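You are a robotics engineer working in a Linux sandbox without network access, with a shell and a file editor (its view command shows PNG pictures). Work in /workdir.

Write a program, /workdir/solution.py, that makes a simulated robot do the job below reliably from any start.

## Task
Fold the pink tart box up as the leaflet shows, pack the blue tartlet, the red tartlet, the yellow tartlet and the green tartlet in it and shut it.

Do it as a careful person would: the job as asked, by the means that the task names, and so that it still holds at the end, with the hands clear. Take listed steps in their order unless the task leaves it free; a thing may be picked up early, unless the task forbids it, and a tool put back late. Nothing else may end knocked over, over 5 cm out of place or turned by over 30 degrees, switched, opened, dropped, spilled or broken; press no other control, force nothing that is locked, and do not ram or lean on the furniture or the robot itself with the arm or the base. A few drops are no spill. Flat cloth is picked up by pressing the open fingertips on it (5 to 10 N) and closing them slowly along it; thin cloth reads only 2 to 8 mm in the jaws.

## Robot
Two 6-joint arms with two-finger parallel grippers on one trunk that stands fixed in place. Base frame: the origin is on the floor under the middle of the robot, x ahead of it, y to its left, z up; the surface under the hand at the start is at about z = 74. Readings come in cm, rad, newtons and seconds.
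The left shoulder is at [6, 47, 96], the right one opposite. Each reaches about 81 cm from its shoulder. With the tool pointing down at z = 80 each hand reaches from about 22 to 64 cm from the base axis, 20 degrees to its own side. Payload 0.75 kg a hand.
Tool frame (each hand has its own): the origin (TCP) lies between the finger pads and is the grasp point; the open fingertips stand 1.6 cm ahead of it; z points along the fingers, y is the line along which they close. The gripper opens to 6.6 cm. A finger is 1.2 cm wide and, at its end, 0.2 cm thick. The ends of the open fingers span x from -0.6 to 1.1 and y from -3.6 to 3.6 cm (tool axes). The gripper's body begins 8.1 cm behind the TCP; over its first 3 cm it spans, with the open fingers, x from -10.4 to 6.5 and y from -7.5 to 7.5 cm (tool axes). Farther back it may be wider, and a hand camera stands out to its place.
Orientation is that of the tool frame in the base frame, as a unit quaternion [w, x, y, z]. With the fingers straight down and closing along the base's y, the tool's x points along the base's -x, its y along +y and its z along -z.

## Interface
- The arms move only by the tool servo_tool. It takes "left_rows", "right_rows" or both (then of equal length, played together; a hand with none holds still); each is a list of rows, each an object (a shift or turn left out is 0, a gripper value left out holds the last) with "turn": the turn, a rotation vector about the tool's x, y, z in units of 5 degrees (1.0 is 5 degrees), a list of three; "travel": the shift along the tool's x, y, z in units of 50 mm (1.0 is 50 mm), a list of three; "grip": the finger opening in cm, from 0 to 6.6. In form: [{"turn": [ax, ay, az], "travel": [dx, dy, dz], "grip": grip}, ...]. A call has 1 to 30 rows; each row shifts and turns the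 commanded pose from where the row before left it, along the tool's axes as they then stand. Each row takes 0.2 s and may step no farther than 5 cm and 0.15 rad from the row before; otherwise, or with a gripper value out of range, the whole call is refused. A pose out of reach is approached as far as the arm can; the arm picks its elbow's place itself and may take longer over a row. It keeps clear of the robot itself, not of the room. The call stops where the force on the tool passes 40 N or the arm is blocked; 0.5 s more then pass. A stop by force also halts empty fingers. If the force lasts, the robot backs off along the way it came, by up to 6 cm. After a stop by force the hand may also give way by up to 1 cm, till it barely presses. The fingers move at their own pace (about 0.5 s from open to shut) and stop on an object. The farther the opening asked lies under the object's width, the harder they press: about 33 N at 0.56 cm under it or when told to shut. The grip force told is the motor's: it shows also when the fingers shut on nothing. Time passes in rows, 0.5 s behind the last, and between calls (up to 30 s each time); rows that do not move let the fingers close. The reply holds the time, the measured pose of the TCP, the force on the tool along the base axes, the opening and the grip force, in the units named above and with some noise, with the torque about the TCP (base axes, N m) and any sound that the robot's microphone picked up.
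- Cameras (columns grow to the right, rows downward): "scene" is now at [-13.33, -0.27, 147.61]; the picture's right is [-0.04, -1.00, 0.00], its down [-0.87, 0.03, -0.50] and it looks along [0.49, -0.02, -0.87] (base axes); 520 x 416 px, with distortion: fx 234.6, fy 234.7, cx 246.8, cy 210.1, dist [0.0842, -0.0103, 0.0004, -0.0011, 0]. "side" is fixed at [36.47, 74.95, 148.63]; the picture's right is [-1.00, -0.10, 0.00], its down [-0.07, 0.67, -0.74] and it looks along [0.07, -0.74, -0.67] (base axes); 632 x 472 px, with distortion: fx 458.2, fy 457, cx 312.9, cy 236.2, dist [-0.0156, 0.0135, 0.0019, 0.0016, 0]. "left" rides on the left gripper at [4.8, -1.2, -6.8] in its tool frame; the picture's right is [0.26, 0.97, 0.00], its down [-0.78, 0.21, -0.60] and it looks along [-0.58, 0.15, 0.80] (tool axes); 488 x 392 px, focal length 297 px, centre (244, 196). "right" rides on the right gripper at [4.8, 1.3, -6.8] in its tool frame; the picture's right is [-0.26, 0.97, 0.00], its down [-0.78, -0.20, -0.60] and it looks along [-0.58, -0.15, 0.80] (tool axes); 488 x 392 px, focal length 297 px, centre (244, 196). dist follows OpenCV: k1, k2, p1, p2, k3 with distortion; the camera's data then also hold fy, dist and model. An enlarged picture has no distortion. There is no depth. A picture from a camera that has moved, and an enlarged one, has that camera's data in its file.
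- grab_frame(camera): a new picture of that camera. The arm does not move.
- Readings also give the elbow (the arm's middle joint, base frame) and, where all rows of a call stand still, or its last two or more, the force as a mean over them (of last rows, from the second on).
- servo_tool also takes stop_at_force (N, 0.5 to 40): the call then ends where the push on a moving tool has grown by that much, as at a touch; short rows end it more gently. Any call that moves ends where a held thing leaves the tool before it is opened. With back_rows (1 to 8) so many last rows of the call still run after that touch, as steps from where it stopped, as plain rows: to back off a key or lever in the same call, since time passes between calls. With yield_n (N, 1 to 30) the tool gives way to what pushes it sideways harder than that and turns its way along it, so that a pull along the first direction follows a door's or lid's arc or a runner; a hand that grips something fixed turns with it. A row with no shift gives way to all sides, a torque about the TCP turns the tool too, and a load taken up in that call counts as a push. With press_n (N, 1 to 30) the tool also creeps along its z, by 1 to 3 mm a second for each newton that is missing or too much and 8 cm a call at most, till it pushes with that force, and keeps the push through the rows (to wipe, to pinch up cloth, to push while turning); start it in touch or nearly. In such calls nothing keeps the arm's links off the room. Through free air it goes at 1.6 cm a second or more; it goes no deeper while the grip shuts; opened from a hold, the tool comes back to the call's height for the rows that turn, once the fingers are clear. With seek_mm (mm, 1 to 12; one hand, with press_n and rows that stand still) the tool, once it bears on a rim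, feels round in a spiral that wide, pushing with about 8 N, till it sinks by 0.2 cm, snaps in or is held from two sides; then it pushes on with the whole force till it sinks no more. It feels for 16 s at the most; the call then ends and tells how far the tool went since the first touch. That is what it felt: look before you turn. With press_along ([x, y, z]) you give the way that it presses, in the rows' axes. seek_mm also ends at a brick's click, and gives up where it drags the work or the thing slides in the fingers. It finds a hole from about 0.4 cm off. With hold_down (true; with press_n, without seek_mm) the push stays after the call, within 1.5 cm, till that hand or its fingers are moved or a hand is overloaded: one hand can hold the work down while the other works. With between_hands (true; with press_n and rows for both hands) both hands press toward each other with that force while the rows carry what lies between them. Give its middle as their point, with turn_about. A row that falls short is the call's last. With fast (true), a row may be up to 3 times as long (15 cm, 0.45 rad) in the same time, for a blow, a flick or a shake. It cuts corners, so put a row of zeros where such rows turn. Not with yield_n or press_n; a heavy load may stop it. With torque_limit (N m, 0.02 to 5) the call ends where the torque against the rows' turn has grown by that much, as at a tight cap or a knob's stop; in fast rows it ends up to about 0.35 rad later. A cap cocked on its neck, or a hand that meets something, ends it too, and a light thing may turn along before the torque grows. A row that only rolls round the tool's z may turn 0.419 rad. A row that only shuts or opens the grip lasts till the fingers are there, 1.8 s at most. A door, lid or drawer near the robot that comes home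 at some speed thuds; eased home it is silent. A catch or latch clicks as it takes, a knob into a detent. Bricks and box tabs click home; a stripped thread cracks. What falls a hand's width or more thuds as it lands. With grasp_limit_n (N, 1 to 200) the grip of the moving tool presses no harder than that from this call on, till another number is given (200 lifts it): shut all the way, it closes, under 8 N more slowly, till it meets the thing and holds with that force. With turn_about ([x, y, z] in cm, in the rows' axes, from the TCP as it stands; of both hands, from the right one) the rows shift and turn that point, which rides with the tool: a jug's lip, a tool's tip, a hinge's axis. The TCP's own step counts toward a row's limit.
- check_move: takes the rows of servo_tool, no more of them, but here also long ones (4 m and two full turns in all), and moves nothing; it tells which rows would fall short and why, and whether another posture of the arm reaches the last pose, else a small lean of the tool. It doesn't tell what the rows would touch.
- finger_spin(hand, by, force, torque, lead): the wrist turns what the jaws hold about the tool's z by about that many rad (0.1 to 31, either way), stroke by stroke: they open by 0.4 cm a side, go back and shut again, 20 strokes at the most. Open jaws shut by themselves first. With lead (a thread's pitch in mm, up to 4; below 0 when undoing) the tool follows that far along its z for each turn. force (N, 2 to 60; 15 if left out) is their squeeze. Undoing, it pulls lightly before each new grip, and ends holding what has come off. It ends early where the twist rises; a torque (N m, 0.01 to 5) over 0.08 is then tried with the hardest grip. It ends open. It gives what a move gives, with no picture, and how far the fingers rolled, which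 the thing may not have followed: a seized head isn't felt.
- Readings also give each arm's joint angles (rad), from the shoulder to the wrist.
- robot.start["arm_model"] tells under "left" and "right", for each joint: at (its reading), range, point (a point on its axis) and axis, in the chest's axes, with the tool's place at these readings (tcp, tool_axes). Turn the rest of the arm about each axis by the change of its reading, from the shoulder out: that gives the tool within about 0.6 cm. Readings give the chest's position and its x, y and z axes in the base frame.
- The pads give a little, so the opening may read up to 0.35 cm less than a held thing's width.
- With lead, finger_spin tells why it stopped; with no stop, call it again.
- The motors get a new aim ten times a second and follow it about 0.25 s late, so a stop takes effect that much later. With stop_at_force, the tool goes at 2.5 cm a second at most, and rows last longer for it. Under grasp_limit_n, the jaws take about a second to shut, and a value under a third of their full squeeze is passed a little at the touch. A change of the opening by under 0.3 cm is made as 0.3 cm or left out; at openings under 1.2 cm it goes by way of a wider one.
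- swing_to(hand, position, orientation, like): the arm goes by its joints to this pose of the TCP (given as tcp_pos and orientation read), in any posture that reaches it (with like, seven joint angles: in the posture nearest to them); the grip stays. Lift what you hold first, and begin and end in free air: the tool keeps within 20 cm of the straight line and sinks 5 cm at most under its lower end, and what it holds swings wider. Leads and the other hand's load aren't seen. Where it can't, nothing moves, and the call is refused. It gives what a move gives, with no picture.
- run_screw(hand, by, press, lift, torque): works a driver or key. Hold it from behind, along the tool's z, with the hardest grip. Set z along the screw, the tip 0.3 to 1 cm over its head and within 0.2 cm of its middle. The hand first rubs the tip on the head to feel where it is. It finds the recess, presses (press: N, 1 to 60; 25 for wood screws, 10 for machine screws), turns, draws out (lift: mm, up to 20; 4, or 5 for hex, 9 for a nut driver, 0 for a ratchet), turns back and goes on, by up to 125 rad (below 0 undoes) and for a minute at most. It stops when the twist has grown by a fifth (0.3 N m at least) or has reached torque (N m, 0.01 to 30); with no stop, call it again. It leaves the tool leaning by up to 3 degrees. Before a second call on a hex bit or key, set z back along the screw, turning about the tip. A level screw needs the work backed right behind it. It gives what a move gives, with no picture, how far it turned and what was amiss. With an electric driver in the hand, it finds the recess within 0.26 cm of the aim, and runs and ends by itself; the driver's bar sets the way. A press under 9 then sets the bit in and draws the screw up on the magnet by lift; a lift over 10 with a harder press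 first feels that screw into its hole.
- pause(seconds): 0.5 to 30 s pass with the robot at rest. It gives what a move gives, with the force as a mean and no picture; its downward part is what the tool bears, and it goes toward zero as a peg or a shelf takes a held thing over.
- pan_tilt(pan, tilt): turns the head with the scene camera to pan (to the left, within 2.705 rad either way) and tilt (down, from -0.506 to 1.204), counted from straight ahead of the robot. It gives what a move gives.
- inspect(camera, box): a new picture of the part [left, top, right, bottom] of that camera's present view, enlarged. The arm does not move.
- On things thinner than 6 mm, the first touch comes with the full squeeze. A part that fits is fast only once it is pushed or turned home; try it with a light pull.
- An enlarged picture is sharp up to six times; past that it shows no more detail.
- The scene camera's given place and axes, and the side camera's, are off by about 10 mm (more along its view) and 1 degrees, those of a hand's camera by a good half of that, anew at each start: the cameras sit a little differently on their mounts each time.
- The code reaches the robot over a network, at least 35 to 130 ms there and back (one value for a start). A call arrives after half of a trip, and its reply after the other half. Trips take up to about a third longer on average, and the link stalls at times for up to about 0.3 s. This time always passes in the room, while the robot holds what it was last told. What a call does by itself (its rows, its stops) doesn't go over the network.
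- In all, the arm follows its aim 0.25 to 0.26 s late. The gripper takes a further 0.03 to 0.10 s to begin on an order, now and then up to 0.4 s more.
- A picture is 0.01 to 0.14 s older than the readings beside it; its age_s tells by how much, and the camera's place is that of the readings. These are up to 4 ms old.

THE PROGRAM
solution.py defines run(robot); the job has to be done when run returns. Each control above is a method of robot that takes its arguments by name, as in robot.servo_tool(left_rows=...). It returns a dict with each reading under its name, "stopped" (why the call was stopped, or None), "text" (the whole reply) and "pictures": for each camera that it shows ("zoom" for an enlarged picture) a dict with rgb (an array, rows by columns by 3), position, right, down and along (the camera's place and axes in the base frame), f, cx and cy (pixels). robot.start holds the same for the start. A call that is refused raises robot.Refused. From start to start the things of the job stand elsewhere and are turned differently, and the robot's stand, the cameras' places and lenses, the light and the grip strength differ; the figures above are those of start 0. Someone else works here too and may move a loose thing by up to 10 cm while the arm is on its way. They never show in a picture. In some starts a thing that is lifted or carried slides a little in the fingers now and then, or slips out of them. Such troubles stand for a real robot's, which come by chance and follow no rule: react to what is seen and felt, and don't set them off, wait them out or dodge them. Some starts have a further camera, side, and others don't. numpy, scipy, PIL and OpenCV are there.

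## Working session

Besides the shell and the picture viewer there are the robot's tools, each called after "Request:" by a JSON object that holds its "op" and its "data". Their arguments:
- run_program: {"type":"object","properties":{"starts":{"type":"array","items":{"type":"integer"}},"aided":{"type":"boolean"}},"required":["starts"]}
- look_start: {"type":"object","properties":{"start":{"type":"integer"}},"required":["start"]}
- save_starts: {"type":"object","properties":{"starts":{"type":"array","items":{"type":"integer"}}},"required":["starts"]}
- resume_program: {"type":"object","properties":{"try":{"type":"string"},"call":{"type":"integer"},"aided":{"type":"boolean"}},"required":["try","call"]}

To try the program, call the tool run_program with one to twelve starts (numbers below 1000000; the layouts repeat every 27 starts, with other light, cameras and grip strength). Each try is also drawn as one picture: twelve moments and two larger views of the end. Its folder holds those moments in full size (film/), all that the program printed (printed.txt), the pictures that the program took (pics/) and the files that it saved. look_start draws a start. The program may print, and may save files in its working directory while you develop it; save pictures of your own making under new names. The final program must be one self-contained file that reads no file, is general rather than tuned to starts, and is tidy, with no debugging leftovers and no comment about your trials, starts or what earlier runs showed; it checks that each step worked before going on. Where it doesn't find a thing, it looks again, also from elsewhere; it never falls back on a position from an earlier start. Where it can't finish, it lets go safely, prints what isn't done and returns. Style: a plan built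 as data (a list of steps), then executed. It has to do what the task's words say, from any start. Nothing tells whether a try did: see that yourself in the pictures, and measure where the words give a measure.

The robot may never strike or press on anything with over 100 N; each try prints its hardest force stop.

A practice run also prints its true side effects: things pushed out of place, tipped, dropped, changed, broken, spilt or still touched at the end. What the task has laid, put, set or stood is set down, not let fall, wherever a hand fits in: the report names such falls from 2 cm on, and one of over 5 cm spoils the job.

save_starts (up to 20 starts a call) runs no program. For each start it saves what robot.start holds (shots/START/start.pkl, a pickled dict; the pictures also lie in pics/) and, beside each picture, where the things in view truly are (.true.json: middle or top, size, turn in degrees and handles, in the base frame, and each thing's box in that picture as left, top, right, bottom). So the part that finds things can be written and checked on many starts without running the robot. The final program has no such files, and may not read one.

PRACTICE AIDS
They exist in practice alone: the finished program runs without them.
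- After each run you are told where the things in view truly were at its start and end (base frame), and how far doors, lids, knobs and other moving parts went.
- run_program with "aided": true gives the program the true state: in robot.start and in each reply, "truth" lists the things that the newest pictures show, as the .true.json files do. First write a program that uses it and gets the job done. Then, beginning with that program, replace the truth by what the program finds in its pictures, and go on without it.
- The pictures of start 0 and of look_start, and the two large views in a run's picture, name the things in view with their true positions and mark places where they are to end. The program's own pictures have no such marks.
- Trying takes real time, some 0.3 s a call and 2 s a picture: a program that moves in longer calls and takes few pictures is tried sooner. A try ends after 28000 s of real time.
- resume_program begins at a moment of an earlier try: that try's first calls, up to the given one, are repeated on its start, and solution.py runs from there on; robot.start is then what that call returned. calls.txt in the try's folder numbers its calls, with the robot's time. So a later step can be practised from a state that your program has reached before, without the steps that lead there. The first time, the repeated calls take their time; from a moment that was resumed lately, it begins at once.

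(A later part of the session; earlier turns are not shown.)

```bash
cd /workdir/fin; cat rig.py calib.py
```

```text
TIP = 1.6
OPEN = 6.6


class Failed(Exception):
    """A step that cannot be carried out."""


def delta(x):
    return frame(rot(x[3:]), x[:3])


def blend(A, B, t):
    return frame(A[:3, :3] @ rot(rotvec(A[:3, :3].T @ B[:3, :3]) * t), A[:3, 3] + (B[:3, 3] - A[:3, 3]) * t)


def shifted(T, v):
    return frame(T[:3, :3], T[:3, 3] + v)


class Goal:
    """Where a hand is to be: a pose or joint angles, the finger opening, the force it exerts, and the tool's point that counts."""

    def __init__(self, at=None, grip=None, push=(0, 0, 0), tip=(0, 0, TIP)):
        self.at, self.grip, self.push, self.tip = at, grip, np.array(push, float), np.array(tip, float)


class Arm:
    """One arm: its aim, the slack of its joints, and the errors of its readings."""
    SLACK = np.array([0.003, 0.019, 0.010, 0.004, 0.006, 0.003])
    SAG = np.array([0, -0.007, 0.001, 0, -0.003, 0])
    STIFF = np.array([43.0, 200.0, 210.0, 78.0, 37.0, 10.0])

    def __init__(self, hand, reply):
        self.hand, self.kin = hand, Kinematics(hand)
        self.offset = np.zeros(6)
        self.camera, self.mount = inv(read_pose(reply, hand)) @ camera_frame(reply["pictures"][hand]), np.eye(4)
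        self.learnt = np.zeros((2, 6))
        self.grip = reply[hand + "_gripper_width"]
        self.read(reply)
        self.command = self.kin.fk(self.q)
        self.restart()

    def read(self, reply):
        joints = read_joints(reply, self.hand)
        fine = self.kin.ik(read_pose(reply, self.hand), joints)
        self.q = fine if fine is not None and np.abs(fine - joints).max() < 0.01 else joints
        self.force = np.array(reply[self.hand + "_wrist_force"], float)
        self.width = reply[self.hand + "_gripper_width"]

    def restart(self):
        self.aim, self.way, self.push = self.q.copy(), np.zeros(6), np.zeros(3)

    def point(self):
        return self.aim, self.grip, self.push

    def pose(self):
        return self.kin.fk(self.q + self.offset)

    def goal(self):
        return self.kin.fk(self.aim + self.offset)

    def solve(self, T):
        """Joint angles that put the tool truly at T with the wrist bent downward, or None."""
        q = self.kin.ik(T)
        if q is None:
            return None
        q = q - self.offset
        return q if np.all(q > self.kin.LOW + [.05, .05, .3, .05, 1.93, .05]) and np.all(q < self.kin.HIGH - 0.05) else None

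    def learn(self):
        """Corrects the slack of the joints that have come to rest in free air."""
        miss = self.aim - self.q
        for side, way in enumerate((-1, 1)):
            self.learnt[side] = np.clip(self.learnt[side] + np.where(self.way * way > 0.9, miss, 0), -0.018, 0.018)
        self.way = np.where(np.abs(miss) > 0.001, np.sign(miss), self.way)

    def lead(self, q, grip, push):
        """The joint command for an aim: led by the slack the way that each joint moves, and by its give under the push."""
        self.way = np.clip(self.way + 12 * (q - self.aim) / self.SLACK, -1, 1)
        self.aim, self.grip, self.push = q, grip, push
        slack = self.way * self.SLACK + (self.learnt[0] * (1 - self.way) + self.learnt[1] * (1 + self.way)) / 2
        return self.kin.fk(q + self.SAG + slack + self.kin.jacobian(q)[:3].T @ push / 100 / self.STIFF)

    def parts(self, command):
        step = inv(self.command) @ command
        return int(max(np.linalg.norm(step[:3, 3]) / 4.8, np.linalg.norm(rotvec(step[:3, :3])) / 0.145)) + 1

    def rows(self, command, parts):
        rows, begin = [], self.command
        for i in range(1, parts + 1):
            pose = blend(begin, command, i / parts)
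            step, self.command = inv(self.command) @ pose, pose
            rows.append({"travel": (step[:3, 3] / 5).tolist(), "turn": (np.degrees(rotvec(step[:3, :3])) / 5).tolist(),
                         "grip": float(np.clip(self.grip, 0, OPEN))})
        return rows


class Rig:
    """Both arms, moved in true poses of the base frame, and the cameras."""

    def __init__(self, robot):
        self.robot, self.heard = robot, ""
        self.arm = {hand: Arm(hand, robot.start) for hand in SIDE}
        self.scene, self.scene_mount = robot.start["pictures"]["scene"], np.eye(4)

    def take(self, reply):
        self.heard += " ".join(line for line in reply["text"].split("\n") if line.startswith("heard"))
        for arm in self.arm.values():
            arm.read(reply)
        return reply

    def wait(self, seconds):
        self.take(self.robot.pause(seconds=seconds))

    def eye(self, picture):
        """The true frame of the camera that took a picture."""
        if "hand" not in picture:
            return picture["told"] @ self.scene_mount
        arm = self.arm[picture["hand"]]
        return arm.kin.fk(picture["q"] + arm.offset) @ arm.camera @ arm.mount

    def hand_picture(self, hand):
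        arm = self.arm[hand]
        picture = dict(self.robot.grab_frame(camera=hand)["pictures"][hand], hand=hand)
        q = arm.kin.ik(camera_frame(picture) @ inv(arm.camera), arm.q)
        picture["q"] = q if q is not None and np.abs(q - arm.q).max() < 0.02 else arm.q
        return dict(picture, frame=self.eye(picture))

    def scene_picture(self, points):
        """An enlarged picture from the head that takes in some points."""
        uv = project(self.scene, inv(camera_frame(self.scene)), points)[0]
        size = np.array(self.scene["rgb"].shape[1::-1])
        half = np.minimum((np.ptp(uv, axis=0) * 1.06 / size).max(), 1) * size / 2
        middle = np.clip((uv.min(0) + uv.max(0)) / 2, half, size - half)
        picture = dict(self.robot.inspect(camera="scene", box=np.r_[middle - half, middle + half].astype(int).tolist())["pictures"]["zoom"])
        picture["told"] = camera_frame(picture)
        return dict(picture, frame=self.eye(picture))

    def regain(self, hand):
        """Makes the place where a hand has got to its commanded pose, so that this is known again."""
        now = self.take(self.robot.pause(seconds=0.5))
        with suppress(self.robot.Refused):
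            self.take(self.robot.swing_to(hand=hand, position=now[hand + "_tcp_pos"], orientation=now[hand + "_orientation"], like=now[hand + "_joint angles"]))
        self.arm[hand].command = read_pose(now, hand)

    def play(self, paths, resumes=2, **options):
        """Runs one list of (joints, grip, push) for each hand, all of one length. Takes the move up again where it was only interrupted."""
        rows, due = {hand: [] for hand in paths}, []
        for k, points in enumerate(zip(*paths.values())):
            commands = {hand: self.arm[hand].lead(*point) for hand, point in zip(paths, points)}
            parts = max(self.arm[hand].parts(command) for hand, command in commands.items())
            due += [k] * parts
            for hand, command in commands.items():
                rows[hand] += self.arm[hand].rows(command, parts)
        for i in range(0, len(due), 30):
            reply = self.take(self.robot.servo_tool(**{hand + "_rows": rows[hand][i:i + 30] for hand in rows}, **options))
            stop, short = reply["stopped"], re.search(r"out of reach.*", reply["text"])
            if stop:
                for arm in self.arm.values():
                    arm.command = arm.kin.fk(arm.q)
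                slipped = re.search(r"row (\d+).*held thing left", stop)
                row = i + int(slipped[1]) - 1 if slipped else None
            elif short:
                for hand in paths:
                    self.regain(hand)
                row = min(i + 30, len(due)) - 1 if all(float(cm) < 1 for cm in re.findall(r"short by ([\d.]+) cm", short[0])) else None
            else:
                continue
            if row is None or not resumes:
                for hand in SIDE if stop else paths:
                    self.arm[hand].restart()
                raise Failed(f"a move was cut short: {stop or short[0]}")
            rest = {hand: path[due[row]:] for hand, path in paths.items()}
            idle = {hand: [arm.point()] * (due[-1] + 1 - due[row]) for hand, arm in self.arm.items()}
            return self.play({**idle, **rest}, resumes - 1, **options)

    def run(self, stages, speed=2.0, joints=False, rows=1, **options):
        """Goes through stages {hand: goal}, on straight lines or by the joints, each in so many rows at least."""
        hands = [hand for hand in SIDE if any(hand in stage for stage in stages)]
        paths = {hand: [self.arm[hand].point()] for hand in hands}
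        for stage in stages:
            n = rows
            while True:
                legs = {hand: self.leg(hand, paths[hand][-1], stage.get(hand), n, joints) for hand in hands}
                need = max(self.strain(hand, [paths[hand][-1]] + legs[hand], speed) for hand in hands)
                if need <= 1.001:
                    break
                n = max(n + 1, int(n * need))
                if n > 150:
                    raise Failed("a move passes a singular posture")
            for hand in hands:
                paths[hand] += legs[hand]
        self.play({hand: path[1:] for hand, path in paths.items()}, **options)

    def leg(self, hand, begin, goal, n, joints):
        arm, (q, grip, push) = self.arm[hand], begin
        if goal is None:
            return [begin] * n
        target, end_grip = q if goal.at is None else goal.at, grip if goal.grip is None else goal.grip
        start, points = arm.kin.fk(q + arm.offset), []
        end = target if target.ndim == 1 else arm.solve(target) if joints else None
        for i in range(1, n + 1):
            q = begin[0] + (end - begin[0]) * i / n if end is not None else arm.solve(blend(start, target, i / n))
            if q is None:
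                raise Failed(f"the {hand} arm does not reach {np.round(target[:3, 3])}")
            points.append((q, grip + (end_grip - grip) * i / n, push + (goal.push - push) * i / n))
        return points

    def strain(self, hand, path, speed):
        """The longest step of a path, as a share of what a row may do."""
        poses = [self.arm[hand].kin.fk(q) for q, _, _ in path]
        steps = [inv(a) @ b for a, b in zip(poses, poses[1:])]
        return max(max(np.linalg.norm(s[:3, 3]) for s in steps) / speed, max(np.linalg.norm(rotvec(s[:3, :3])) for s in steps) / 0.1,
                   np.abs(np.diff([q for q, _, _ in path], axis=0)).max() / 0.2)

    def settle(self, *hands, within=0.12):
        """Works off what is left between aim and reading, for hands in free air."""
        for _ in range(3):
            off = [h for h in hands if np.linalg.norm(self.arm[h].pose()[:3, 3] - self.arm[h].goal()[:3, 3]) > within]
            if not off:
                return
            for hand in off:
                self.arm[hand].learn()
            self.play({h: [self.arm[h].point()] for h in off})
def rim_errors(picture, T, match):
    """How far the flat blank's edge points lie from where they are seen, T taking them into the camera's frame."""
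    return ((project(picture, T, match[1])[0] - match[2]) * match[3]).sum(1)


def match_blank(picture, box, radii):
    """The flat blank's edge points that a picture shows, whatever the error of the camera's place; None if they do not fit."""
    told, x = picture["frame"], np.zeros(6)
    for radius in radii:
        picture["frame"] = told @ inv(delta(x))
        match = match_edges(picture, box, radius)
        found = [v[match[4]] for v in match]
        if len(found[0]) < 20:
            return None

        def errors(x):
            return rim_errors(picture, delta(x) @ inv(told) @ box.frame, found)
        x = least_squares(lambda x: np.r_[errors(x), x / [2, 2, 2, .1, .1, .1] * radius / 6], x,
                          loss="cauchy", f_scale=max(0.7, radius / 5), x_scale=[1, 1, 1, .03, .03, .03]).x
    good = np.abs(errors(x)) < 1.0
    return [v[good] for v in found] if good.sum() > max(40, 0.6 * len(match[0])) else None


class Calibration:
    """Finds the joints' offsets and the cameras' true mounts from views of the flat blank, wherever it has lain."""
    ARM = np.r_[np.radians([1.2, 0.5, 0.5, 2.5, 2.5, 2.5]), 0.5, 0.5, 0.8, 0.007, 0.007, 0.007]
    SPREAD = np.r_[ARM, ARM, 0.8, 0.8, 1.3, 0.015, 0.015, 0.015]
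    BLANK = np.array([5, 5, 0.2])

    def __init__(self, rig):
        self.rig, self.x, self.places, self.views = rig, np.zeros(len(self.SPREAD)), [], []

    def add_place(self, box):
        self.places.append(box.place)
        self.x = np.r_[self.x, 0, 0, 0]

    def add_view(self, picture, box, radii):
        match = match_blank(picture, box, radii)
        if match:
            self.views.append(({k: v for k, v in picture.items() if k not in ("rgb", "tint", "card")}, match, len(self.places) - 1))
        return bool(match)

    def use(self, x):
        errors = x[:30] * self.SPREAD
        for arm, part in zip(self.rig.arm.values(), (errors[:12], errors[12:24])):
            arm.offset, arm.mount = part[:6], delta(part[6:])
        self.rig.scene_mount = delta(errors[24:])
        return [Box(*place) for place in self.places + x[30:].reshape(-1, 3) * self.BLANK]

    def errors(self, x):
        boxes = self.use(x)
        return np.concatenate([rim_errors(picture, inv(self.rig.eye(picture)) @ boxes[i].frame, match) / 2 for picture, match, i in self.views] + [x])

    def adjust(self):
        """Explains all views at once; gives the blank where it lies now."""
        self.x = least_squares(self.errors, self.x, loss="soft_l1", max_nfev=15).x
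        return self.use(self.x)[-1]
```

```bash
cd /workdir/fin; cat bench.py plan.py
```

```text
HALF_TIP = 0.45
STAND = (17.5, 86.0)
WORK_X, WORK_YAW = 39.8, 1.5
TABLE_VIEW = [(x, y, TABLE) for x in (22, 80) for y in (-62, 62)]
BOX_VIEW = [(x, y, 0) for x in (-15, 15) for y in (-21, 35)] + [(0, 8, 24)]

Hold = namedtuple("Hold", "role stances point")
Spot = namedtuple("Spot", "y skew room span least")


def stance(toward_x=0.0, toward_y=0.0, roll=0.0):
    """A tool that points down, rolled (0: closing along y), its wrist then leant toward y and toward x; in degrees."""
    a, b, c = np.radians([toward_x, toward_y, roll])
    return ry(a) @ rx(-b) @ rz(c) @ ry(np.pi)


def outreach(arm, point, lean, roll=0.0, swerve=0.0):
    """A tool that leans from straight down the way the arm reaches out to a point; in degrees."""
    way = point - arm.kin.shoulder
    return rz(np.arctan2(way[1], way[0]) + np.radians(swerve)) @ ry(np.radians(180 - lean)) @ rz(np.radians(roll))


def arc(out, angle):
    """The direction of a panel that lay along out and is raised by angle (degrees)."""
    return out * np.cos(np.radians(angle)) + UP * np.sin(np.radians(angle))


def through(at, *keys, n=4):
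    """The goals that at gives on the way from one tuple of its arguments to the next."""
    return [at(*v) for a, b in zip(keys, keys[1:]) for v in np.linspace(a, b, n + 1)[1:]]


def raised(goal, height):
    return Goal(shifted(goal.at, UP * height), goal.grip, tip=goal.tip)


def hand_balls(arm, q, grip):
    """Middles and radii of balls that enclose a hand and its forearm."""
    elbow, wrist, T = arm.kin.chain(q + arm.offset)
    balls = ([(0, y, -8.4, 2.2) for y in (-6, -3, 0, 3, 6)] + [(x, 0, -12.6, 3.1) for x in (-10.5, -7, -3.5)]
             + [(5, -1.2 * SIDE[arm.hand], -8, 1.9), (0, 0, -12, 4), (0, 0, -17, 4.2)]
             + [(0, s * (grip / 2 + y), z, r) for s in (-1, 1) for y, z, r in ((1.6, -5, 2.2), (0.8, -1.8, 1.4))])
    balls = np.array(balls, float)
    fore = wrist + np.linspace(0, 1, 7)[:, None] * (elbow - wrist)
    return np.r_[apply(T, balls[:, :3]), fore], np.r_[balls[:, 3], np.full(7, 4.2)]


class Bench:
    """What is known of the table, and moves given in the box's frame. The hands are named by the box's end that they work at."""

    def __init__(self, robot):
        self.rig = Rig(robot)
        self.arm, self.calibration = self.rig.arm, Calibration(self.rig)
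        self.box, self.leaflet, self.tartlets = Box(WORK_X, 0, 0), None, {}
        self.holding, self.overbent, self.locked = None, {}, False

    @property
    def B(self):
        return self.box.frame

    @property
    def sense(self):
        """1 where the lid lies to the left, else -1."""
        return np.sign(np.cos(self.box.place[2]))

    @property
    def front(self):
        return "right" if self.sense > 0 else "left"

    @property
    def back(self):
        return "left" if self.sense > 0 else "right"

    def holds(self, hand):
        return self.holding is not None and getattr(self, self.holding.role) == hand

    def look(self, *unsure):
        """Finds the box anew. Each of unsure is a tuple of hinges that may stand at any angle."""
        picture = self.rig.scene_picture(apply(self.B, BOX_VIEW))
        box, votes = fit_box(picture, self.box, {})
        if votes[0].sum() < 3 * votes[1].sum():
            found = search_box(self.rig.scene_picture(TABLE_VIEW), self.box, self.box.place[2] + np.radians(np.arange(-40, 41, 4)))
            if np.linalg.norm(found.place[:2] - box.place[:2]) > 3:
                picture = self.rig.scene_picture(apply(found.frame, BOX_VIEW))
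            box = max(fit_box(picture, box, {}), fit_box(picture, found, {}), key=lambda fit: merit(fit[1]))[0]
        for names in unsure:
            box = scan_hinges(picture, box, names)
        box, votes = fit_box(picture, box, {name: 3 for name in HINGES if box.angle[name]}, 0.5, (6, 3))
        if merit(votes) < 20:
            raise Failed("the box cannot be made out")
        self.box = box
        return picture

    def expect(self, angles):
        self.box = self.box.bent(angles)

    def goal(self, R, point, grip=0.0, finger=None, push=(0, 0, 0), corner=-UP):
        """The tool turned as R with a fingertip's corner at point; finger and corner are the ways in which they lie."""
        y = 0.0 if finger is None else np.sign(R[:, 1] @ finger) * grip / 2
        tip, mirror = np.array([HALF_TIP * np.clip(R[:, 0] @ corner * 5, -1, 1), y, TIP]), np.diag([1, self.sense, 1])
        return Goal(self.B @ frame(R @ mirror, point - R @ tip), grip, self.B[:3, :3] @ push, mirror @ tip)

    def off_leaflet(self, points):
        """How far points keep off the propped-up leaflet and the space behind it."""
        if self.leaflet is None:
            return np.full(len(points), 99.0)
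        x, y, z = apply(inv(self.leaflet), points).T
        return np.max([0.5 * z - 0.87 * x, np.abs(y) - 20.5, z - 30], 0)

    def leeway(self, hand, goals):
        """How well a path keeps off joint limits, the table, the leaflet, the robot's stand and the other hand; 1 or more is good."""
        arm, other = self.arm[hand], self.arm["left" if hand == "right" else "right"]
        there, size = hand_balls(other, other.aim, other.grip)
        worst, joints, walls = [], [arm.solve(goal.at) for goal in goals], 4 * (self.box.angle["near side"] > 45)
        if any(q is None for q in joints) or np.ptp(joints, axis=0).max() > 4.5:
            return np.full(8, -9.0)
        for goal, q in zip(goals, joints):
            here, radii = hand_balls(arm, q, goal.grip)
            inside = np.abs(apply(inv(self.B), here[:11])[:, :2]).max(1) < 8.2 + radii[:11] / 2
            worst.append([(q[4] - 0.1) / 0.25, (q[2] - 0.4) / 0.45, (3.0 - abs(q[3])) / 0.2, (3.0 - abs(q[5])) / 0.15,
                          (np.linalg.norm(here[:, None] - there, axis=2) - radii[:, None] - size).min() / 1.5,
                          (here[:11, 2] - walls * inside - radii[:11] - TABLE).min() / 2.5,
                          (np.maximum(here[:, 0] - STAND[0], here[:, 2] - STAND[1]) - radii).min() / 0.5,
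                          (self.off_leaflet(here) - radii).min() + 0.5])
        return np.min(worst, 0)

    def choose(self, hand, path, options, enough=1.0):
        """The first of some options whose path has enough leeway, else the one with the most."""
        scores = [min(self.leeway(hand, path(option)).min(), enough) for option in options]
        if max(scores) < -0.3:
            raise Failed(f"the {hand} hand has no room")
        return options[int(np.argmax(scores))]

    def run(self, hand, goals, speed=2.0, **options):
        self.rig.run([{hand: goal} for goal in goals], speed, **options)

    def rise(self, *hands, height=14.0):
        poses = {hand: self.arm[hand].goal() for hand in hands}
        stage = {hand: Goal(shifted(T, UP * (TABLE + height - T[2, 3]))) for hand, T in poses.items() if T[2, 3] < TABLE + height - 0.5}
        if stage:
            self.rig.run([stage], 3.0)

    def travel(self, hand, goal):
        """Goes by the joints to a goal in free air, by way of a point nearer its own side where the other hand is in the way."""
        arm = self.arm[hand]
        inner = min(arm.goal(), goal.at, key=lambda T: T[1, 3] * SIDE[hand])

        def room(goals):
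            ends = [arm.aim] + [arm.solve(goal.at) for goal in goals]
            if any(q is None for q in ends):
                return -9
            way = np.concatenate([np.linspace(a, b, 14) for a, b in zip(ends, ends[1:])])
            return min(self.leeway(hand, [Goal(arm.kin.fk(q + arm.offset), OPEN) for q in way])[4:].min(), 2.0)
        vias = [[Goal(shifted(inner, (dx, dy * SIDE[hand], dz)), goal.grip)] for dx, dy, dz in ((0, 7, 0), (0, 12, 3), (-5, 10, 3), (5, 10, 3))]
        self.run(hand, max([[goal]] + [via + [goal] for via in vias], key=room), 3.5, joints=True)

    def park(self, *hands):
        """Takes hands up and aside, out of the head camera's view of the table."""
        if any(map(self.holds, hands)):
            self.holding = None
        ends = {hand: frame(stance(-10, 10 * SIDE[hand], -45 * SIDE[hand]), [32, 42 * SIDE[hand], TABLE + 24]) for hand in hands}
        away = [hand for hand in hands if np.abs(ends[hand] - self.arm[hand].goal()).max() > 2]
        self.rise(*away, height=24.0 if self.box.angle["back wall"] > 25 else 14.0)
        for hand in sorted(away, key=lambda hand: -self.arm[hand].goal()[1, 3] * SIDE[hand]):
            self.travel(hand, Goal(ends[hand]))

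    def let_go(self):
        """Frees whatever the hands pinch or press, and parks them as far as they will go."""
        self.holding = None
        opening = [{hand: Goal(grip=min(arm.width + 1.5, OPEN)) for hand, arm in self.arm.items()}]
        for move in [partial(self.rig.run, opening, rows=5, grasp_limit_n=200)] + [partial(self.park, *SIDE)] * 3:
            with suppress(Failed):
                move()

    def hover(self, hand, goal, gap=1.0, height=12.0, settle=True):
        """Comes down from above to rest a gap over a goal."""
        self.travel(hand, raised(goal, max(TABLE + height - goal.at[2, 3], gap)))
        self.run(hand, [raised(goal, gap)])
        if settle:
            self.rig.settle(hand)

    def plant(self, hand, goal, force):
        self.run(hand, [goal, Goal(push=-UP * force)], rows=3)

    def bear(self, hand, reading):
        """Presses harder till the hand's force reading has come up to a value."""
        arm = self.arm[hand]
        for _ in range(4):
            missing = reading - np.linalg.norm(arm.force)
            if missing > 1.2:
                self.run(hand, [Goal(push=arm.push - UP * min(missing / 1.7, 5))] * 4)

    def insist(self, hand, goal, normal):
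        """Changes the push along a normal until the fingertip rests at its goal."""
        arm, n = self.arm[hand], self.B[:3, :3] @ normal
        for _ in range(4):
            self.rig.wait(1.5)
            miss = (apply(goal.at, goal.tip) - apply(arm.pose(), goal.tip)) @ n
            give = ((arm.kin.jacobian(arm.q)[:3].T @ n) ** 2 / arm.STIFF).sum() / 100
            if abs(miss) > 0.08:
                self.run(hand, [Goal(push=arm.push + n * np.clip(miss / give, -3, 3))], rows=2)

    def wanted(self, spot):
        """The box as it should lie at a spot: square to the robot, and nearer to it where the leaflet leaves too little room."""
        for x in np.arange(WORK_X, spot.least, -0.25):
            box = Box(x, (spot.y - spot.skew * (WORK_X - x)) * self.sense, np.radians(90 - (90 - WORK_YAW) * self.sense), self.box.angle)
            if self.off_leaflet(apply(box.frame, [(spot.room, y, 0) for y in np.linspace(*spot.span, 15)])).min() > 0:
                break
        return box

    def astray(self, spot):
        """How far the box lies from a spot, and by how many degrees it is turned."""
        miss = self.wanted(spot).place - self.box.place
        return np.hypot(miss[0], miss[1] / 1.5), abs(np.degrees(wrap(miss[2])))

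    def way_to(self, spot, n=12):
        """The box on its way from where it lies to a spot."""
        miss = self.wanted(spot).place - self.box.place
        return [Box(*(self.box.place + np.r_[miss[:2], wrap(miss[2])] * t), self.box.angle) for t in np.linspace(0, 1, n + 1)]

    def drag(self, spot):
        """Drags the box to a spot and squares it, one fingertip on its base and one on its lid, a stretch at a time."""
        def places(point):
            return np.array([apply(box.frame, [*point, CARD]) for box in self.way_to(spot)])

        def stretch(hand, point):
            return np.abs(np.linalg.norm((places(point) - self.arm[hand].kin.shoulder)[:, :2], axis=1) - 44).max()

        def track(hand, option):
            point, lean, roll = option
            turns = [outreach(self.arm[hand], p, lean, roll) for p in places(point)]
            return [Goal(frame(R, p - R @ [0, 0, TIP] + UP * HALF_TIP * abs(R[2, 0])), 0.0) for R, p in zip(turns, places(point))]
        self.park(*SIDE)
        self.look()
        flat, options = self.box.angle["far side"] < 20, {}
        points = {self.front: product((0, 5, -5), [-4.5]) if flat else [(0, 1)], self.back: product((0, 5, -5) if flat else [0], (22, 18))}
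        for hand in points:
            ways = product(sorted(points[hand], key=partial(stretch, hand)), (10, 20, 0, 30, -10), (0, 90, -90))
            options[hand] = self.choose(hand, partial(track, hand), list(ways))
            self.hover(hand, track(hand, options[hand])[0])
        before = self.box.place
        self.look()
        if np.abs(self.box.place - before).max() > 1.5:
            raise Failed("the box has been moved")
        for _ in range(7):
            tracks, stages = {hand: track(hand, option) for hand, option in options.items()}, []
            n = int(120 / max(10, *(np.linalg.norm(goals[-1].at[:3, 3] - goals[0].at[:3, 3]) for goals in tracks.values()))) + 1
            for hand, goals in tracks.items():
                pull = goals[-1].at[:3, 3] - goals[0].at[:3, 3]
                push, rest = 3 * pull / max(np.linalg.norm(pull), 1.0) - UP * 7, [Goal(push=-UP * 7)] * 3
                stages.append([raised(goals[0], 1), goals[0], goals[0]] + rest + [Goal(goal.at, 0.0, push) for goal in goals[:n]] + rest + [raised(goals[n - 1], 1)])
            self.rig.run([dict(zip(options, stage)) for stage in zip(*stages)], 0.6)
            self.box = self.way_to(spot)[n - 1]
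            self.look()
            if np.all(np.less(self.astray(spot), (0.7, 1.5))):
                break
        self.park(*SIDE)

    def slide(self, hand, spot):
        """Slides the box to a spot by the hand that holds it down."""
        arm, way = self.arm[hand], np.r_[self.wanted(spot).place[:2] - self.box.place[:2], 0]
        light = Goal(push=-UP * 7)
        self.run(hand, [light, Goal(shifted(arm.goal(), way), push=unit(way) * 3 - UP * 7), light, Goal(push=arm.push)], 0.5, rows=3)
        self.box = Box(*(self.box.place + way), self.box.angle)
        self.look()

    def hold(self, hold, spot, tolerance):
        """Sees to it that the box lies at a spot, with a hand holding it down."""
        hand = getattr(self, hold.role)

        def at(how):
            return self.goal(stance(*how), [*hold.point, CARD])

        def on_point():
            return np.linalg.norm(apply(inv(self.B) @ self.arm[hand].pose(), [0, 0, TIP])[:2] - hold.point) < 1.6
        self.look()
        if np.any(np.greater(self.astray(spot), (10, tolerance))):
            self.drag(spot)
        if self.holding != hold or not on_point():
            self.park(*SIDE)
            self.look()
            goal = at(self.choose(hand, lambda how: [at(how)], hold.stances))
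            self.hover(hand, goal)
            self.look()
            if not on_point():
                raise Failed("the box has been moved")
            self.plant(hand, goal, 14)
            self.holding = hold
            self.look()
        if self.astray(spot)[0] > 0.8:
            self.slide(hand, spot)
def find_box(bench):
    """Finds the flat blank, and corrects the head camera's place by its known shape."""
    bench.park(*SIDE)
    box = search_box(bench.rig.scene_picture(TABLE_VIEW), bench.box, np.radians(np.arange(0, 360, 4)))
    bench.calibration.add_place(box)
    if not bench.calibration.add_view(bench.rig.scene_picture(apply(box.frame, BOX_VIEW)), box, (24, 12, 6, 3)):
        raise Failed("the blank is not to be seen")
    bench.box = bench.calibration.adjust()
    bench.look()


def calibrate(bench):
    """Shows the flat blank to both hands' cameras from several sides, and works out the arms' and cameras' errors."""
    bench.park(*SIDE)
    rig, calibration, picture = bench.rig, bench.calibration, bench.look()
    begun, middle, seen = len(calibration.views), apply(bench.B, [0, 7, 0]), dict.fromkeys(SIDE, 0)
    calibration.add_place(bench.box)
    calibration.add_view(picture, bench.box, (6, 3))
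    bench.leaflet = find_leaflet(rig.scene_picture(TABLE_VIEW))

    def view(hand, swerve, lean, roll, distance, back):
        s, arm = SIDE[hand], bench.arm[hand]
        R = outreach(arm, middle, lean, roll * s, swerve * s)
        x, y, z = middle - unit(R @ [-0.4, 0, 0.9]) * distance - back * unit((middle - arm.kin.shoulder) * [1, 1, 0])
        return Goal(frame(R, [np.clip(x, 22, 48), middle[1] + s * max(s * (y - middle[1]), 13), max(z, TABLE + 11)]), OPEN)
    for pose in ((0, 0, 0, 20), (-11, 29, 52, 17), (11, 17, -40, 17), (0, 9, 86, 15), (0, 9, -74, 15)):
        options = {hand: [view(hand, *pose, back) for back in range(0, 20, 2)] for hand in SIDE}
        stage = {hand: next((goal for goal in goals if bench.leeway(hand, [goal]).min() > 0.5), None) for hand, goals in options.items()}
        stage = {hand: goal for hand, goal in stage.items() if goal}
        if stage:
            rig.run([stage], 3.0, joints=True)
            for hand in stage:
                seen[hand] += calibration.add_view(rig.hand_picture(hand), bench.box, (40, 25, 12, 6, 3))
            bench.box = calibration.adjust()
    bench.park(*SIDE)
    before = bench.box.place
    bench.look()
    if min(seen.values()) < 3 or np.abs((bench.box.place - before) * (1, 1, 20)).max() > 0.4:
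        del calibration.views[begun:]
        raise Failed("the cameras do not agree on where the blank lies")
    bench.leaflet = find_leaflet(rig.scene_picture(TABLE_VIEW))


def stands(bench, ranges):
    """Whether hinges are seen to stand within their ranges of degrees, if need be with the free hands out of the view."""
    for hands in ([], [hand for hand in SIDE if not bench.holds(hand)]):
        bench.park(*hands)
        bench.look(tuple(ranges))
        if all(low <= bench.box.angle[name] <= high for name, (low, high) in ranges.items()):
            return True
    return False


def lies_at(bench, spot):
    bench.look()
    return np.all(np.less(bench.astray(spot), (2, 4)))


def is_clear(bench):
    find_tartlets(bench)
    return not in_the_way(bench)


def is_locked(bench):
    bench.look(*[] if bench.locked else [("front wall", "inner wall"), ("wall top",)])
    return bench.locked


FAR = Spot(-4.0, 0.8, 16.5, (-14, 14), 33.0)
NEAR = Spot(-4.0, 0, 11.5, (-14, 14), 38.4)
FAR_WING = Spot(-2.0, 0, 15.5, (17, 28), 33.0)
NEAR_WING = Spot(-2.0, 0, 11.5, (-14, 14), 38.4)
SPOTS = {"far": FAR, "near": NEAR}
WING_SPOTS = {"far": FAR_WING, "near": NEAR_WING}

ON_BASE = {"front": Hold("back", [(0, 36, -90)], (0, 5.5)), "back": Hold("front", [(0, -20, -90)], (0, -1.5))}
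IN_TRAY = Hold("back", [(0, 22, 90)], (0, 2))
ON_LID = Hold("front", [(-30, -20, 45), (-30, -25, 45), (-35, -20, 45), (-20, -25, 45), (-25, -32, 45)], (-2.5, 15.5))

Step = namedtuple("Step", "name action check hold spot", defaults=(None, None, None))
PLAN = [
    Step("find the blank", find_box),
    Step("calibrate the arms", calibrate),
    Step("set tartlets out of the way", clear_table, is_clear),
    Step("lay the blank square", partial(Bench.drag, spot=FAR), partial(lies_at, spot=FAR)),
    Step("calibrate the arms at the work place", calibrate),
    *[Step(f"fold up the {way} side",
           partial(crease, name=f"{way} side", role="front", stances=leaning(-1), places=(-3.5, -5, -2), rest=90.5, force=4.0),
           partial(stands, ranges={f"{way} side": (82, 104)}), ON_BASE["front"], SPOTS[way]) for way in WAYS],
    *[Step(f"turn in the {way} {end} ear", partial(tuck, way=way, end=end, rest=89),
           partial(stands, ranges={f"{way} {end} ear": (80, 105)}), ON_BASE[end], SPOTS[way]) for end in ENDS for way in WAYS],
    Step("fold up the front wall", raise_front, partial(stands, ranges={"front wall": (35, 95), "inner wall": (-20, 120)}), IN_TRAY, NEAR),
    Step("roll the inner wall over and lock its tabs", lock_front, is_locked, IN_TRAY, NEAR),
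    *[Step(f"crease the {way} wing",
           partial(crease, name=f"{way} wing", role="back", stances=leaning(1), places=(23.5, 25, 22), rest=95.5, force=3.0),
           partial(stands, ranges={f"{way} wing": (88, 112)}), ON_LID, WING_SPOTS[way]) for way in WAYS],
    Step("crease the flap",
         partial(crease, name="flap", role="back", stances=[(x, 0, roll) for roll in (0, 180) for x in (0, 10, 20)], places=(3, 0), rest=55.5, force=2.0),
         partial(stands, ranges={"flap": (42, 75)}), ON_LID, NEAR_WING),
    *[Step(f"pack the {colour} tartlet", partial(pack, colour=colour), partial(is_packed, colour=colour)) for colour in GLAZE],
    Step("raise the back wall and shut the lid", shut_lid, partial(stands, ranges={"back wall": (82, 98), "lid": (85, 100)})),
]
ATTEMPTS = 4


def carry_out(bench, step):
    """Tries a step till its check is passed. Gives None then, and else what went wrong last."""
    trouble = None
    for _ in range(ATTEMPTS):
        try:
            if trouble and step.check and step.check(bench):
                return None
            if step.hold:
                bench.hold(step.hold, step.spot, 2.5 if trouble else 5.0)
            step.action(bench)
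            if step.check is None or step.check(bench):
                return None
            trouble = "it did not come out as it should"
        except (Failed, ValueError, np.linalg.LinAlgError, bench.rig.robot.Refused) as failure:
            trouble = str(failure)
            bench.let_go()
    return trouble


def run(robot):
    bench = Bench(robot)
    for i, step in enumerate(PLAN):
        trouble = carry_out(bench, step)
        if trouble:
            bench.let_go()
            print(f"Could not {step.name}: {trouble}. Not done: " + "; ".join(later.name for later in PLAN[i:]) + ".")
            return
    print("The box is folded, packed and shut.")
```

```bash
cd /workdir/fin; cat fold.py lid.py
```

```text
def leaning(end):
    """Stances with the wrist leant toward an end of the box, the fingers closing along x."""
    return [(0, end * lean, end * roll) for roll in (90, -90) for lean in (12, 20, 5, 25, 0, 30)]


def prying(bench, how, hinge, out, width, angle, short=0.0, down=0.0, squeeze=0.0):
    """The hand astride a flat panel, rocked by an angle over its inner fingertip; the outer one is short of the edge by so much."""
    R, grip = rot(np.cross(out, UP) * np.radians(angle - 3)) @ stance(*how), min(width + 1.5, OPEN)
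    goal = bench.goal(R, hinge + out * (width + short - grip) + UP * MID, grip, -out, -UP * down)
    goal.grip -= squeeze
    return goal


def pry(bench, hand, how, hinge, out, width, angle=31):
    """Lifts a flat panel's edge: slides one fingertip up to it, bears on the other behind the hinge, and rocks the hand with a growing pinch."""
    at, arm = partial(prying, bench, how, hinge, out, width), bench.arm[hand]
    down = 15 if out[0] > 0 else 10.5
    for _ in range(3):
        bench.hover(hand, at(0, 0.5))
        bench.run(hand, [at(0, 0.5), at(0, 0.5, 3), at(0, -0.25, 3), at(0, -0.25, down)], rows=3)
        for pinch, angles in ((3.5, [0] * 6 + [*np.linspace(0.5, 4, 8)]), (5.5, np.linspace(5, 11, 5)), (7.5, np.linspace(13, angle, 10))):
            bench.run(hand, [at(a, -0.25, down, 3) for a in angles], grasp_limit_n=pinch)
        bench.rig.wait(3)
        held, eased = arm.width > width - 1.4, min(arm.width + 0.1, OPEN)
        bench.run(hand, [Goal(grip=eased, push=arm.push / 2), Goal(grip=eased, push=-UP), at(angle, 0.5, 1)], rows=3)
        bench.run(hand, [at(2, 0.5)], rows=3, grasp_limit_n=200)
        if held:
            return
        bench.rise(hand)
        bench.look()
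    raise Failed("a panel's edge could not be lifted")


def sweeping(bench, how, hinge, out, width, angle, force=0.0):
    """The outer fingertip behind a panel that is raised by an angle."""
    along, normal = arc(out, angle), arc(out, angle + 90)
    if angle < 90:
        point = hinge + along * (width - min((90 - angle) / 45, 1)) - UP * 1.3 + out * MID
    else:
        point = hinge + along * (width - 1.3) - normal * MID
    point[2] = max(point[2], 0.4)
    return bench.goal(stance(*how), point, width + 0.7, out, normal * force * min(angle / 90, 1))


def overbend(bench, name, rest):
    """The angle at which a panel has to be held for it to come to rest at another."""
    now = bench.box.angle[name]
    bench.overbent[name] = min(bench.overbent[name] + (rest - now) / 0.66 if name in bench.overbent and now > 45 else rest / 0.66 + 18, 172)
    return bench.overbent[name]


def crease(bench, name, role, stances, places, rest, force):
    """Pries a flat panel up, takes it round its hinge, and holds it overbent till the crease has set."""
    hand, panel, now = getattr(bench, role), PANELS[name], bench.box.angle[name]
    out, width, angle = panel.out, panel.width, overbend(bench, name, rest)

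    def clear(how, hinge):
        return bench.goal(stance(*how), hinge + arc(out, min(rest, 90)) * (width - 0.5) + out * 1.5, width + 0.7, out)

    def path(option):
        rock, *pose = option
        goals = [prying(bench, *pose, out, width, a) for a in np.linspace(0, rock, 4)] + [sweeping(bench, *pose, out, width, a) for a in (45, 90, 120, angle)]
        return goals + [clear(*pose), raised(clear(*pose), 3), raised(goals[0], 10)]
    hinges = [panel.root + np.abs(np.cross(out, UP)) * along for along in places]
    rock, how, hinge = bench.choose(hand, path, [(rock, how, hinge) for rock in (32, 27) for hinge in hinges for how in stances], 0.5)
    at = partial(sweeping, bench, how, hinge, out, width, force=force)
    if now < 25:
        pry(bench, hand, how, hinge, out, width, rock)
        bench.expect({name: 13})
        bench.look()
        bench.run(hand, [at(15)], 0.5)
    else:
        bench.hover(hand, at(max(now - 30, 8)), 0.0, settle=False)
    bench.run(hand, [at(a) for a in np.r_[np.arange(max(21, now - 25), 90, 7.0), np.linspace(90, angle, 9)]])
    bench.insist(hand, at(angle), arc(out, angle + 90))
    bench.expect({name: rest})
    bench.run(hand, [at(a, force=0) for a in np.linspace(angle, rest + 10, 5)] + [clear(how, hinge)])
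    bench.rise(hand)


def tuck(bench, way, end, rest):
    """Turns an ear in with the outer finger, then pinches it against its side till the crease has set."""
    hand, name, e, outward = getattr(bench, end), f"{way} {end} ear", ENDS[end], WAYS[way] * X
    root, now, angle = outward * 8.16 + [0, e * 7.82, 1.8], bench.box.angle[name], min(overbend(bench, name, rest), 160)

    def along(a):
        return e * Y * np.cos(np.radians(a)) - outward * np.sin(np.radians(a))

    def turn(how, a, gap=0.0):
        point = root + along(a) * 4.3 - along(a + 90) * (MID + gap)
        return bench.goal(stance(*how), point, min(OPEN, 3.0 - min(a, 0) / 12), outward, along(a + 90) * max(a, 0) / 90, -e * Y)

    def pinch(how, a, gap=0.0):
        point = root + along(a) * 4.3 - along(a + 90) * (MID + gap)
        return bench.goal(stance(*how), point, min(OPEN, (root - point) @ outward + MID + max(135 - a, 0) / 25), -outward, corner=-e * Y)
    how = bench.choose(hand, lambda how: [turn(how, -45, 1.6), turn(how, 95), pinch(how, 28, 1.2), pinch(how, 90), pinch(how, angle)],
                       [(0, e * lean, e * 90) for lean in (24, 20)])
    turn, pinch = partial(turn, how), partial(pinch, how)
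    if now < 45:
        bench.hover(hand, turn(-45, 1.6), 0.0, settle=False)
        bench.run(hand, [turn(-30, 1.0), turn(-15, 0.4)] + [turn(a) for a in range(0, 101, 10)], 0.9)
        bench.rig.wait(3)
        bench.run(hand, [turn(80), turn(60), turn(40), turn(35, 0.5)])
        bench.rise(hand, height=9.5)
    bench.hover(hand, pinch(28, 1.2), 0.0, 9.5 if now < 45 else 12.0)
    bench.run(hand, [pinch(a) for a in np.linspace(45, angle, 15)])
    bench.rig.wait(9)
    bench.expect({name: rest})
    bench.run(hand, [pinch(a) for a in np.linspace(angle, 90, 5)] + [pinch(85, 1.0)])
    bench.rise(hand)


def inner_wall(wall, bend, reach):
    """A point of the inner wall, with the front wall raised by one angle and the inner wall bent from it by another."""
    top = wall + np.interp(bend, [0, 110, 180], [0, 18, 75])
    return np.array([0, -8.16, MID]) + arc(-Y, wall) * 5.7 + arc(-Y, top) * 0.67 + arc(-Y, wall + bend) * reach


def raise_front(bench):
    """Takes the inner wall by its faces, stands the front wall up by it, and holds it till the crease has set."""
    hand, panel = bench.front, PANELS["inner wall"]
    how = bench.choose(hand, lambda how: [prying(bench, how, panel.root, -Y, panel.width, a) for a in (0, 16, 31)], [(x, 0, 0) for x in (0, -10, 10)])

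    def lift(wall, bend, lap, grip):
        point = inner_wall(wall, bend, panel.width - min((90 - wall - bend) / 45, 1)) - UP * lap - Y * MID
        point[2] = max(point[2], 0.4)
        return bench.goal(stance(*how), point, grip, -Y)

    def carry(wall, bend, grip, force):
        return bench.goal(stance(how[0], wall + bend - 90, how[2]), inner_wall(wall, bend, 2.9), grip, push=Y * force)
    if bench.box.angle["front wall"] + bench.box.angle["inner wall"] < 25:
        pry(bench, hand, how, panel.root, -Y, panel.width)
    else:
        bench.hover(hand, lift(0, 5, 1.3, OPEN), 0.0, settle=False)
    bench.run(hand, [lift(0, 15, 1.3, 6.0)], 0.5)
    bench.run(hand, through(lift, (0, 15, 1.3, 6.0), (0, 35, 1.3, 5.0), (3, 60, 1.6, 3.5), (10, 80, 2.4, 1.6), n=5), 0.6)
    bench.run(hand, [carry(10, 80, 0, 1)], rows=4)
    bench.run(hand, through(carry, (10, 80, 0, 1), (50, 42, 0, 2), (86, 10, 0, 2), n=7))
    bench.rig.wait(8)
    bench.expect({"front wall": 49, "inner wall": 28})
    bench.run(hand, through(carry, (86, 10, 0, 2), (55, 22, 0, 0), (55, 22, 3, 0)))
    bench.run(hand, [Goal(bench.arm[hand].goal() @ frame(p=[0, 0, -4.5]))])
    bench.rise(hand, height=16.0)


def roll_over(bench):
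    """Curls the inner wall over the ears with one finger while the other backs the front wall, and pinches it."""
    hand, x, now = bench.front, 3.5, bench.box.angle

    def at(wall, bend, lean, slack):
        normal = arc(-Y, wall + bend + 90)
        point = inner_wall(wall, bend, 3.7) - normal * (MID + 0.2 * (wall + bend < 150)) + X * x
        grip = min(OPEN, max(point[1] + 8.16 + MID, 0.95) / np.cos(np.radians(lean)) + slack)
        return bench.goal(stance(0, -lean, 0), point, grip, Y, normal * min(bend, 100, 200 - bend) / 40)

    def backing(wall):
        return bench.goal(stance(0, -50, 0), [x, -8.16, MID] + arc(-Y, wall) * 4.5 - arc(-Y, wall + 90) * MID, OPEN, -Y, Y * wall / 45)
    if now["wall top"] + now["inner wall"] < 55:
        keys = [(28, 10, 35, 4), (51, 12, 35, 4), (72, 28, 35, 4), (86, 48, 35, 3), (90, 85, 32, 0.8), (90, 125, 24, 0.6)]
        path, above = [at(*keys[0])] + through(at, *keys[:4]) + through(at, *keys[3:], n=6), UP * 6 - Y
    else:
        keys = [(90, 80, 35, 0.1), (90, 125, 24, 0.2)]
        path, above = through(backing, [now["front wall"] - 8], [88], n=8) + [at(*keys[0])] + through(at, *keys, n=7), UP * 4 - Y * 5
    bench.choose(hand, lambda _: path[::3], [None])
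    bench.hover(hand, Goal(shifted(path[0].at, bench.B[:3, :3] @ above), path[0].grip), 0.0, 15.0, settle=False)
    bench.run(hand, [Goal(path[0].at)])
    bench.run(hand, path[1:], 0.8)
    bench.expect({"front wall": 90, "wall top": 59, "inner wall": 121})
    bench.park(bench.back)
    bench.run(hand, through(at, keys[-1], (90, 150, 8, 0.6), (90, 165, 0, 0.3)), rows=2)
    bench.run(hand, [bench.goal(stance(), [x, -7.82, 2.3], 0, push=-UP * 5)], rows=10)


def lock_front(bench):
    """Rolls the inner wall over, and presses its top down while the pinch is eased, till the tabs click into their slots."""
    hand, pincher, bench.rig.heard = bench.back, bench.front, ""
    roll_over(bench)
    bench.look()
    y = apply(inv(bench.B) @ bench.arm[pincher].pose(), [0, 0, TIP])[1] + 0.45

    def at(how, up=0.0):
        return bench.goal(stance(*how), [-5.5, y, 6.1 + up])

    def away(how):
        return Goal(shifted(at(how, 5).at, bench.B[:3, :3] @ [-3, 3, 0]), 0)
    how = bench.choose(hand, lambda how: [at(how), at(how, 1.5), away(how)], [(-30, 15, -90), (-30, 20, -90), (-35, 20, -90)])
    bench.travel(hand, away(how))
    bench.run(hand, [at(how, 1.0)])
    bench.rig.settle(hand)
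    bench.plant(hand, at(how), 8)
    bench.run(pincher, [Goal(grip=0)], rows=3, grasp_limit_n=6)
    for reading, grip in ((20, 0), (25, 0), (30, 0), (33, 0), (33, 0.95), (35, 0.95), (35, 1.25), (35, 0)):
        if "click" not in bench.rig.heard:
            bench.bear(hand, reading)
            bench.run(pincher, [Goal(grip=grip)])
            bench.rig.wait(4)
    bench.locked = "click" in bench.rig.heard
    if bench.locked:
        bench.expect({"wall top": 86, "inner wall": 94})
    bench.run(pincher, [Goal(grip=2.6 if bench.locked else OPEN)] * 3)
    bench.run(hand, [at(how), at(how, 1.5)], rows=3)
    bench.run(hand, [away(how)], 3.0)
    bench.run(pincher, [Goal(shifted(bench.arm[pincher].pose(), UP * 7))], grasp_limit_n=200)
    bench.park(hand)
    bench.park(pincher)
def cover(wall, lid, along=15.3, flap=0.0, reach=0.0):
    """A point of the lid or its flap, with the back wall, the lid and the flap each raised by their angle."""
    return np.array([0, 8.16, MID]) + arc(Y, wall) * 5.7 + arc(Y, wall + lid) * along + arc(Y, wall + lid + flap) * reach


def behind_lid(bench, wall, lid, along, lean, force, roll):
    """The shut fingers against the outer face of the lid."""
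    normal = arc(Y, wall + lid + 90)
    return bench.goal(stance(0, lean, roll), cover(wall, lid, along) - normal * MID, push=normal * force, corner=normal)


def astride(bench, lid, force, backing=0.0, gap=0.0):
    """One fingertip on the lid and the other behind the back wall's top."""
    normal = arc(Y, 180 + lid)
    upper = cover(90, lid, 5.3) - normal * MID
    way = np.array([0, 8.16 + MID + gap, 4.8]) - upper
    return bench.goal(stance(0, np.degrees(np.arctan2(-way[2], way[1])), 0), upper, np.linalg.norm(way), -Y, normal * force - Y * backing, np.zeros(3))


def steady(bench):
    """Lays the open fingers across the front wall's top and bears down on it."""
    R = stance(0, -56, 90)

    def at():
        return bench.goal(R, np.array([0, -7.45, 6.0]) + unit(R @ [-0.324, 0, 1]), 5.0)
    bench.hover(bench.front, at(), 3.0, settle=False)
    bench.look()
    bench.run(bench.front, [raised(at(), 1.0)])
    bench.rig.settle(bench.front)
    bench.plant(bench.front, at(), 13)
    bench.look()


def lift_lid(bench):
    """Lifts the lid by a wing till the creases have set enough for a finger to get under it."""
    hand = bench.back

    def at(how, wall, lid, grip=0.0, height=3.0):
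        point = cover(wall, lid, 8.5) + arc(Y, wall + lid + 90) * height + X * 7.5 * how[0]
        return bench.goal(stance(0, 10 - (wall + lid) * 0.6, how[1]), point, grip, corner=np.zeros(3))
    how = bench.choose(hand, lambda how: [at(how, 0, 0, 3), at(how, 46, 28)], [(s, roll) for s in (-1, 1) for roll in (90, -90)])
    at, now = partial(at, how), (bench.box.angle["back wall"], bench.box.angle["lid"])
    bench.hover(hand, at(*now, 3), 0.0, 16.0)
    bench.run(hand, [at(*now)], rows=7, grasp_limit_n=8)
    bench.run(hand, through(at, now, (46, 28), n=24))
    bench.rig.wait(8)
    bench.expect({"back wall": 22, "lid": 10})
    bench.run(hand, through(at, (46, 28), (17, 7), n=12) + [at(17, 7, 3)] * 3)
    bench.run(hand, [at(17, 7, 3, 9)], grasp_limit_n=200)
    bench.rise(hand, height=21.0)


def stand_lid(bench):
    """Gets a finger behind the lid, stands the back wall up, and lays the lid over till the wings are in."""
    hand, at, over = bench.back, partial(behind_lid, bench), partial(astride, bench)
    wall, lid = bench.box.angle["back wall"], max(bench.box.angle["lid"], 28)
    if wall < 40:
        rising = [(7, 3, 12.6, 56, 0, -90), (25, 12, 12.6, 56, 0.3, -90), (84, 26, 12.6, 50, 0.8, -90)]
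        turning = [rising[-1], (90, 27, 9, 48, 1.0, -45), (91, 28, 6, 46, 1.5, 0)]
    else:
        rising = [(wall - 25, lid - 10, 6, 46, 0, 0), (91, lid, 6, 46, 1.5, 0)]
        turning = rising[-1:] * 2
    away = Goal(shifted(at(*rising[0]).at, bench.B[:3, 1] * 8), 0)
    bench.choose(hand, lambda _: [away, over(54, 2)] + [at(*key) for key in rising + turning], [None])
    bench.hover(hand, away, 0.0, 21.0, settle=False)
    bench.run(hand, [at(*rising[0])])
    bench.expect({"back wall": 90, "lid": 55})
    bench.run(hand, through(at, *rising, n=16), 1.0)
    bench.rig.wait(6)
    bench.run(hand, through(at, *turning, n=14), 1.0)
    bench.run(hand, [over(lid, 1.8, 0, 1.8)], rows=6)
    bench.run(hand, through(over, (lid, 1.8, 0, 1.8), (54, 2.2, 0, 0.1), n=12))
    bench.rig.wait(4)


def lay_lid(bench):
    """Bends the flap in with one hand while the other backs the box and lays the lid down."""
    hand, guide, over, rest = bench.back, bench.front, partial(astride, bench), bench.box.angle["flap"]

    def flap(lid, angle, gap=0.0, force=0.0):
        normal = arc(Y, 180 + lid + angle)
        return bench.goal(stance(0, -56, 90), cover(90, lid, 15.3, angle, 3.2) - normal * (MID + gap), 5.0, corner=Y, push=normal * force)

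    def both(lid, angle, force):
        return {hand: over(lid - 2, 2 + max(lid - 60, 0) / 8, force), guide: flap(lid, angle, 0, force)}
    T, outward = bench.arm[guide].goal(), -bench.B[:3, 1]
    bench.run(guide, [Goal(), Goal(shifted(T, UP * 1.5)), Goal(shifted(T, UP * 2.5 + outward * 6)), flap(57, rest - 25, 3.0), flap(57, rest, 1.2)], 1.5, rows=2)
    bench.rig.run(through(both, (57, rest, 0), (60, 108, 2.5), n=14), 1.0)
    bench.rig.run(through(both, (60, 108, 2.5), (75, 108, 2.5), n=12), 1.0)
    bench.rig.run([{hand: over(79, 5), guide: flap(75, 100, 0.3)}, {guide: Goal(shifted(flap(75, 100).at, UP * 1.5 + outward * 5))}], 1.0, rows=4)
    bench.expect({"lid": 91, "flap": 88})
    bench.run(hand, through(over, (79, 5, 0, 0), (91, 9, 0, 0.3), n=10))
    bench.rig.wait(10)
    bench.run(hand, [over(90, 0, 0, 0.7)], rows=4)
    bench.park(*SIDE)
    bench.rig.wait(6)


def shut_lid(bench):
    bench.park(*SIDE)
    bench.look()
    steady(bench)
    if bench.box.angle["back wall"] + bench.box.angle["lid"] < 20:
        lift_lid(bench)
        bench.look(("back wall", "lid"))
        if bench.box.angle["back wall"] + bench.box.angle["lid"] < 14:
            raise Failed("the lid slipped from the fingers")
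    stand_lid(bench)
    bench.look(("flap",))
    lay_lid(bench)
```

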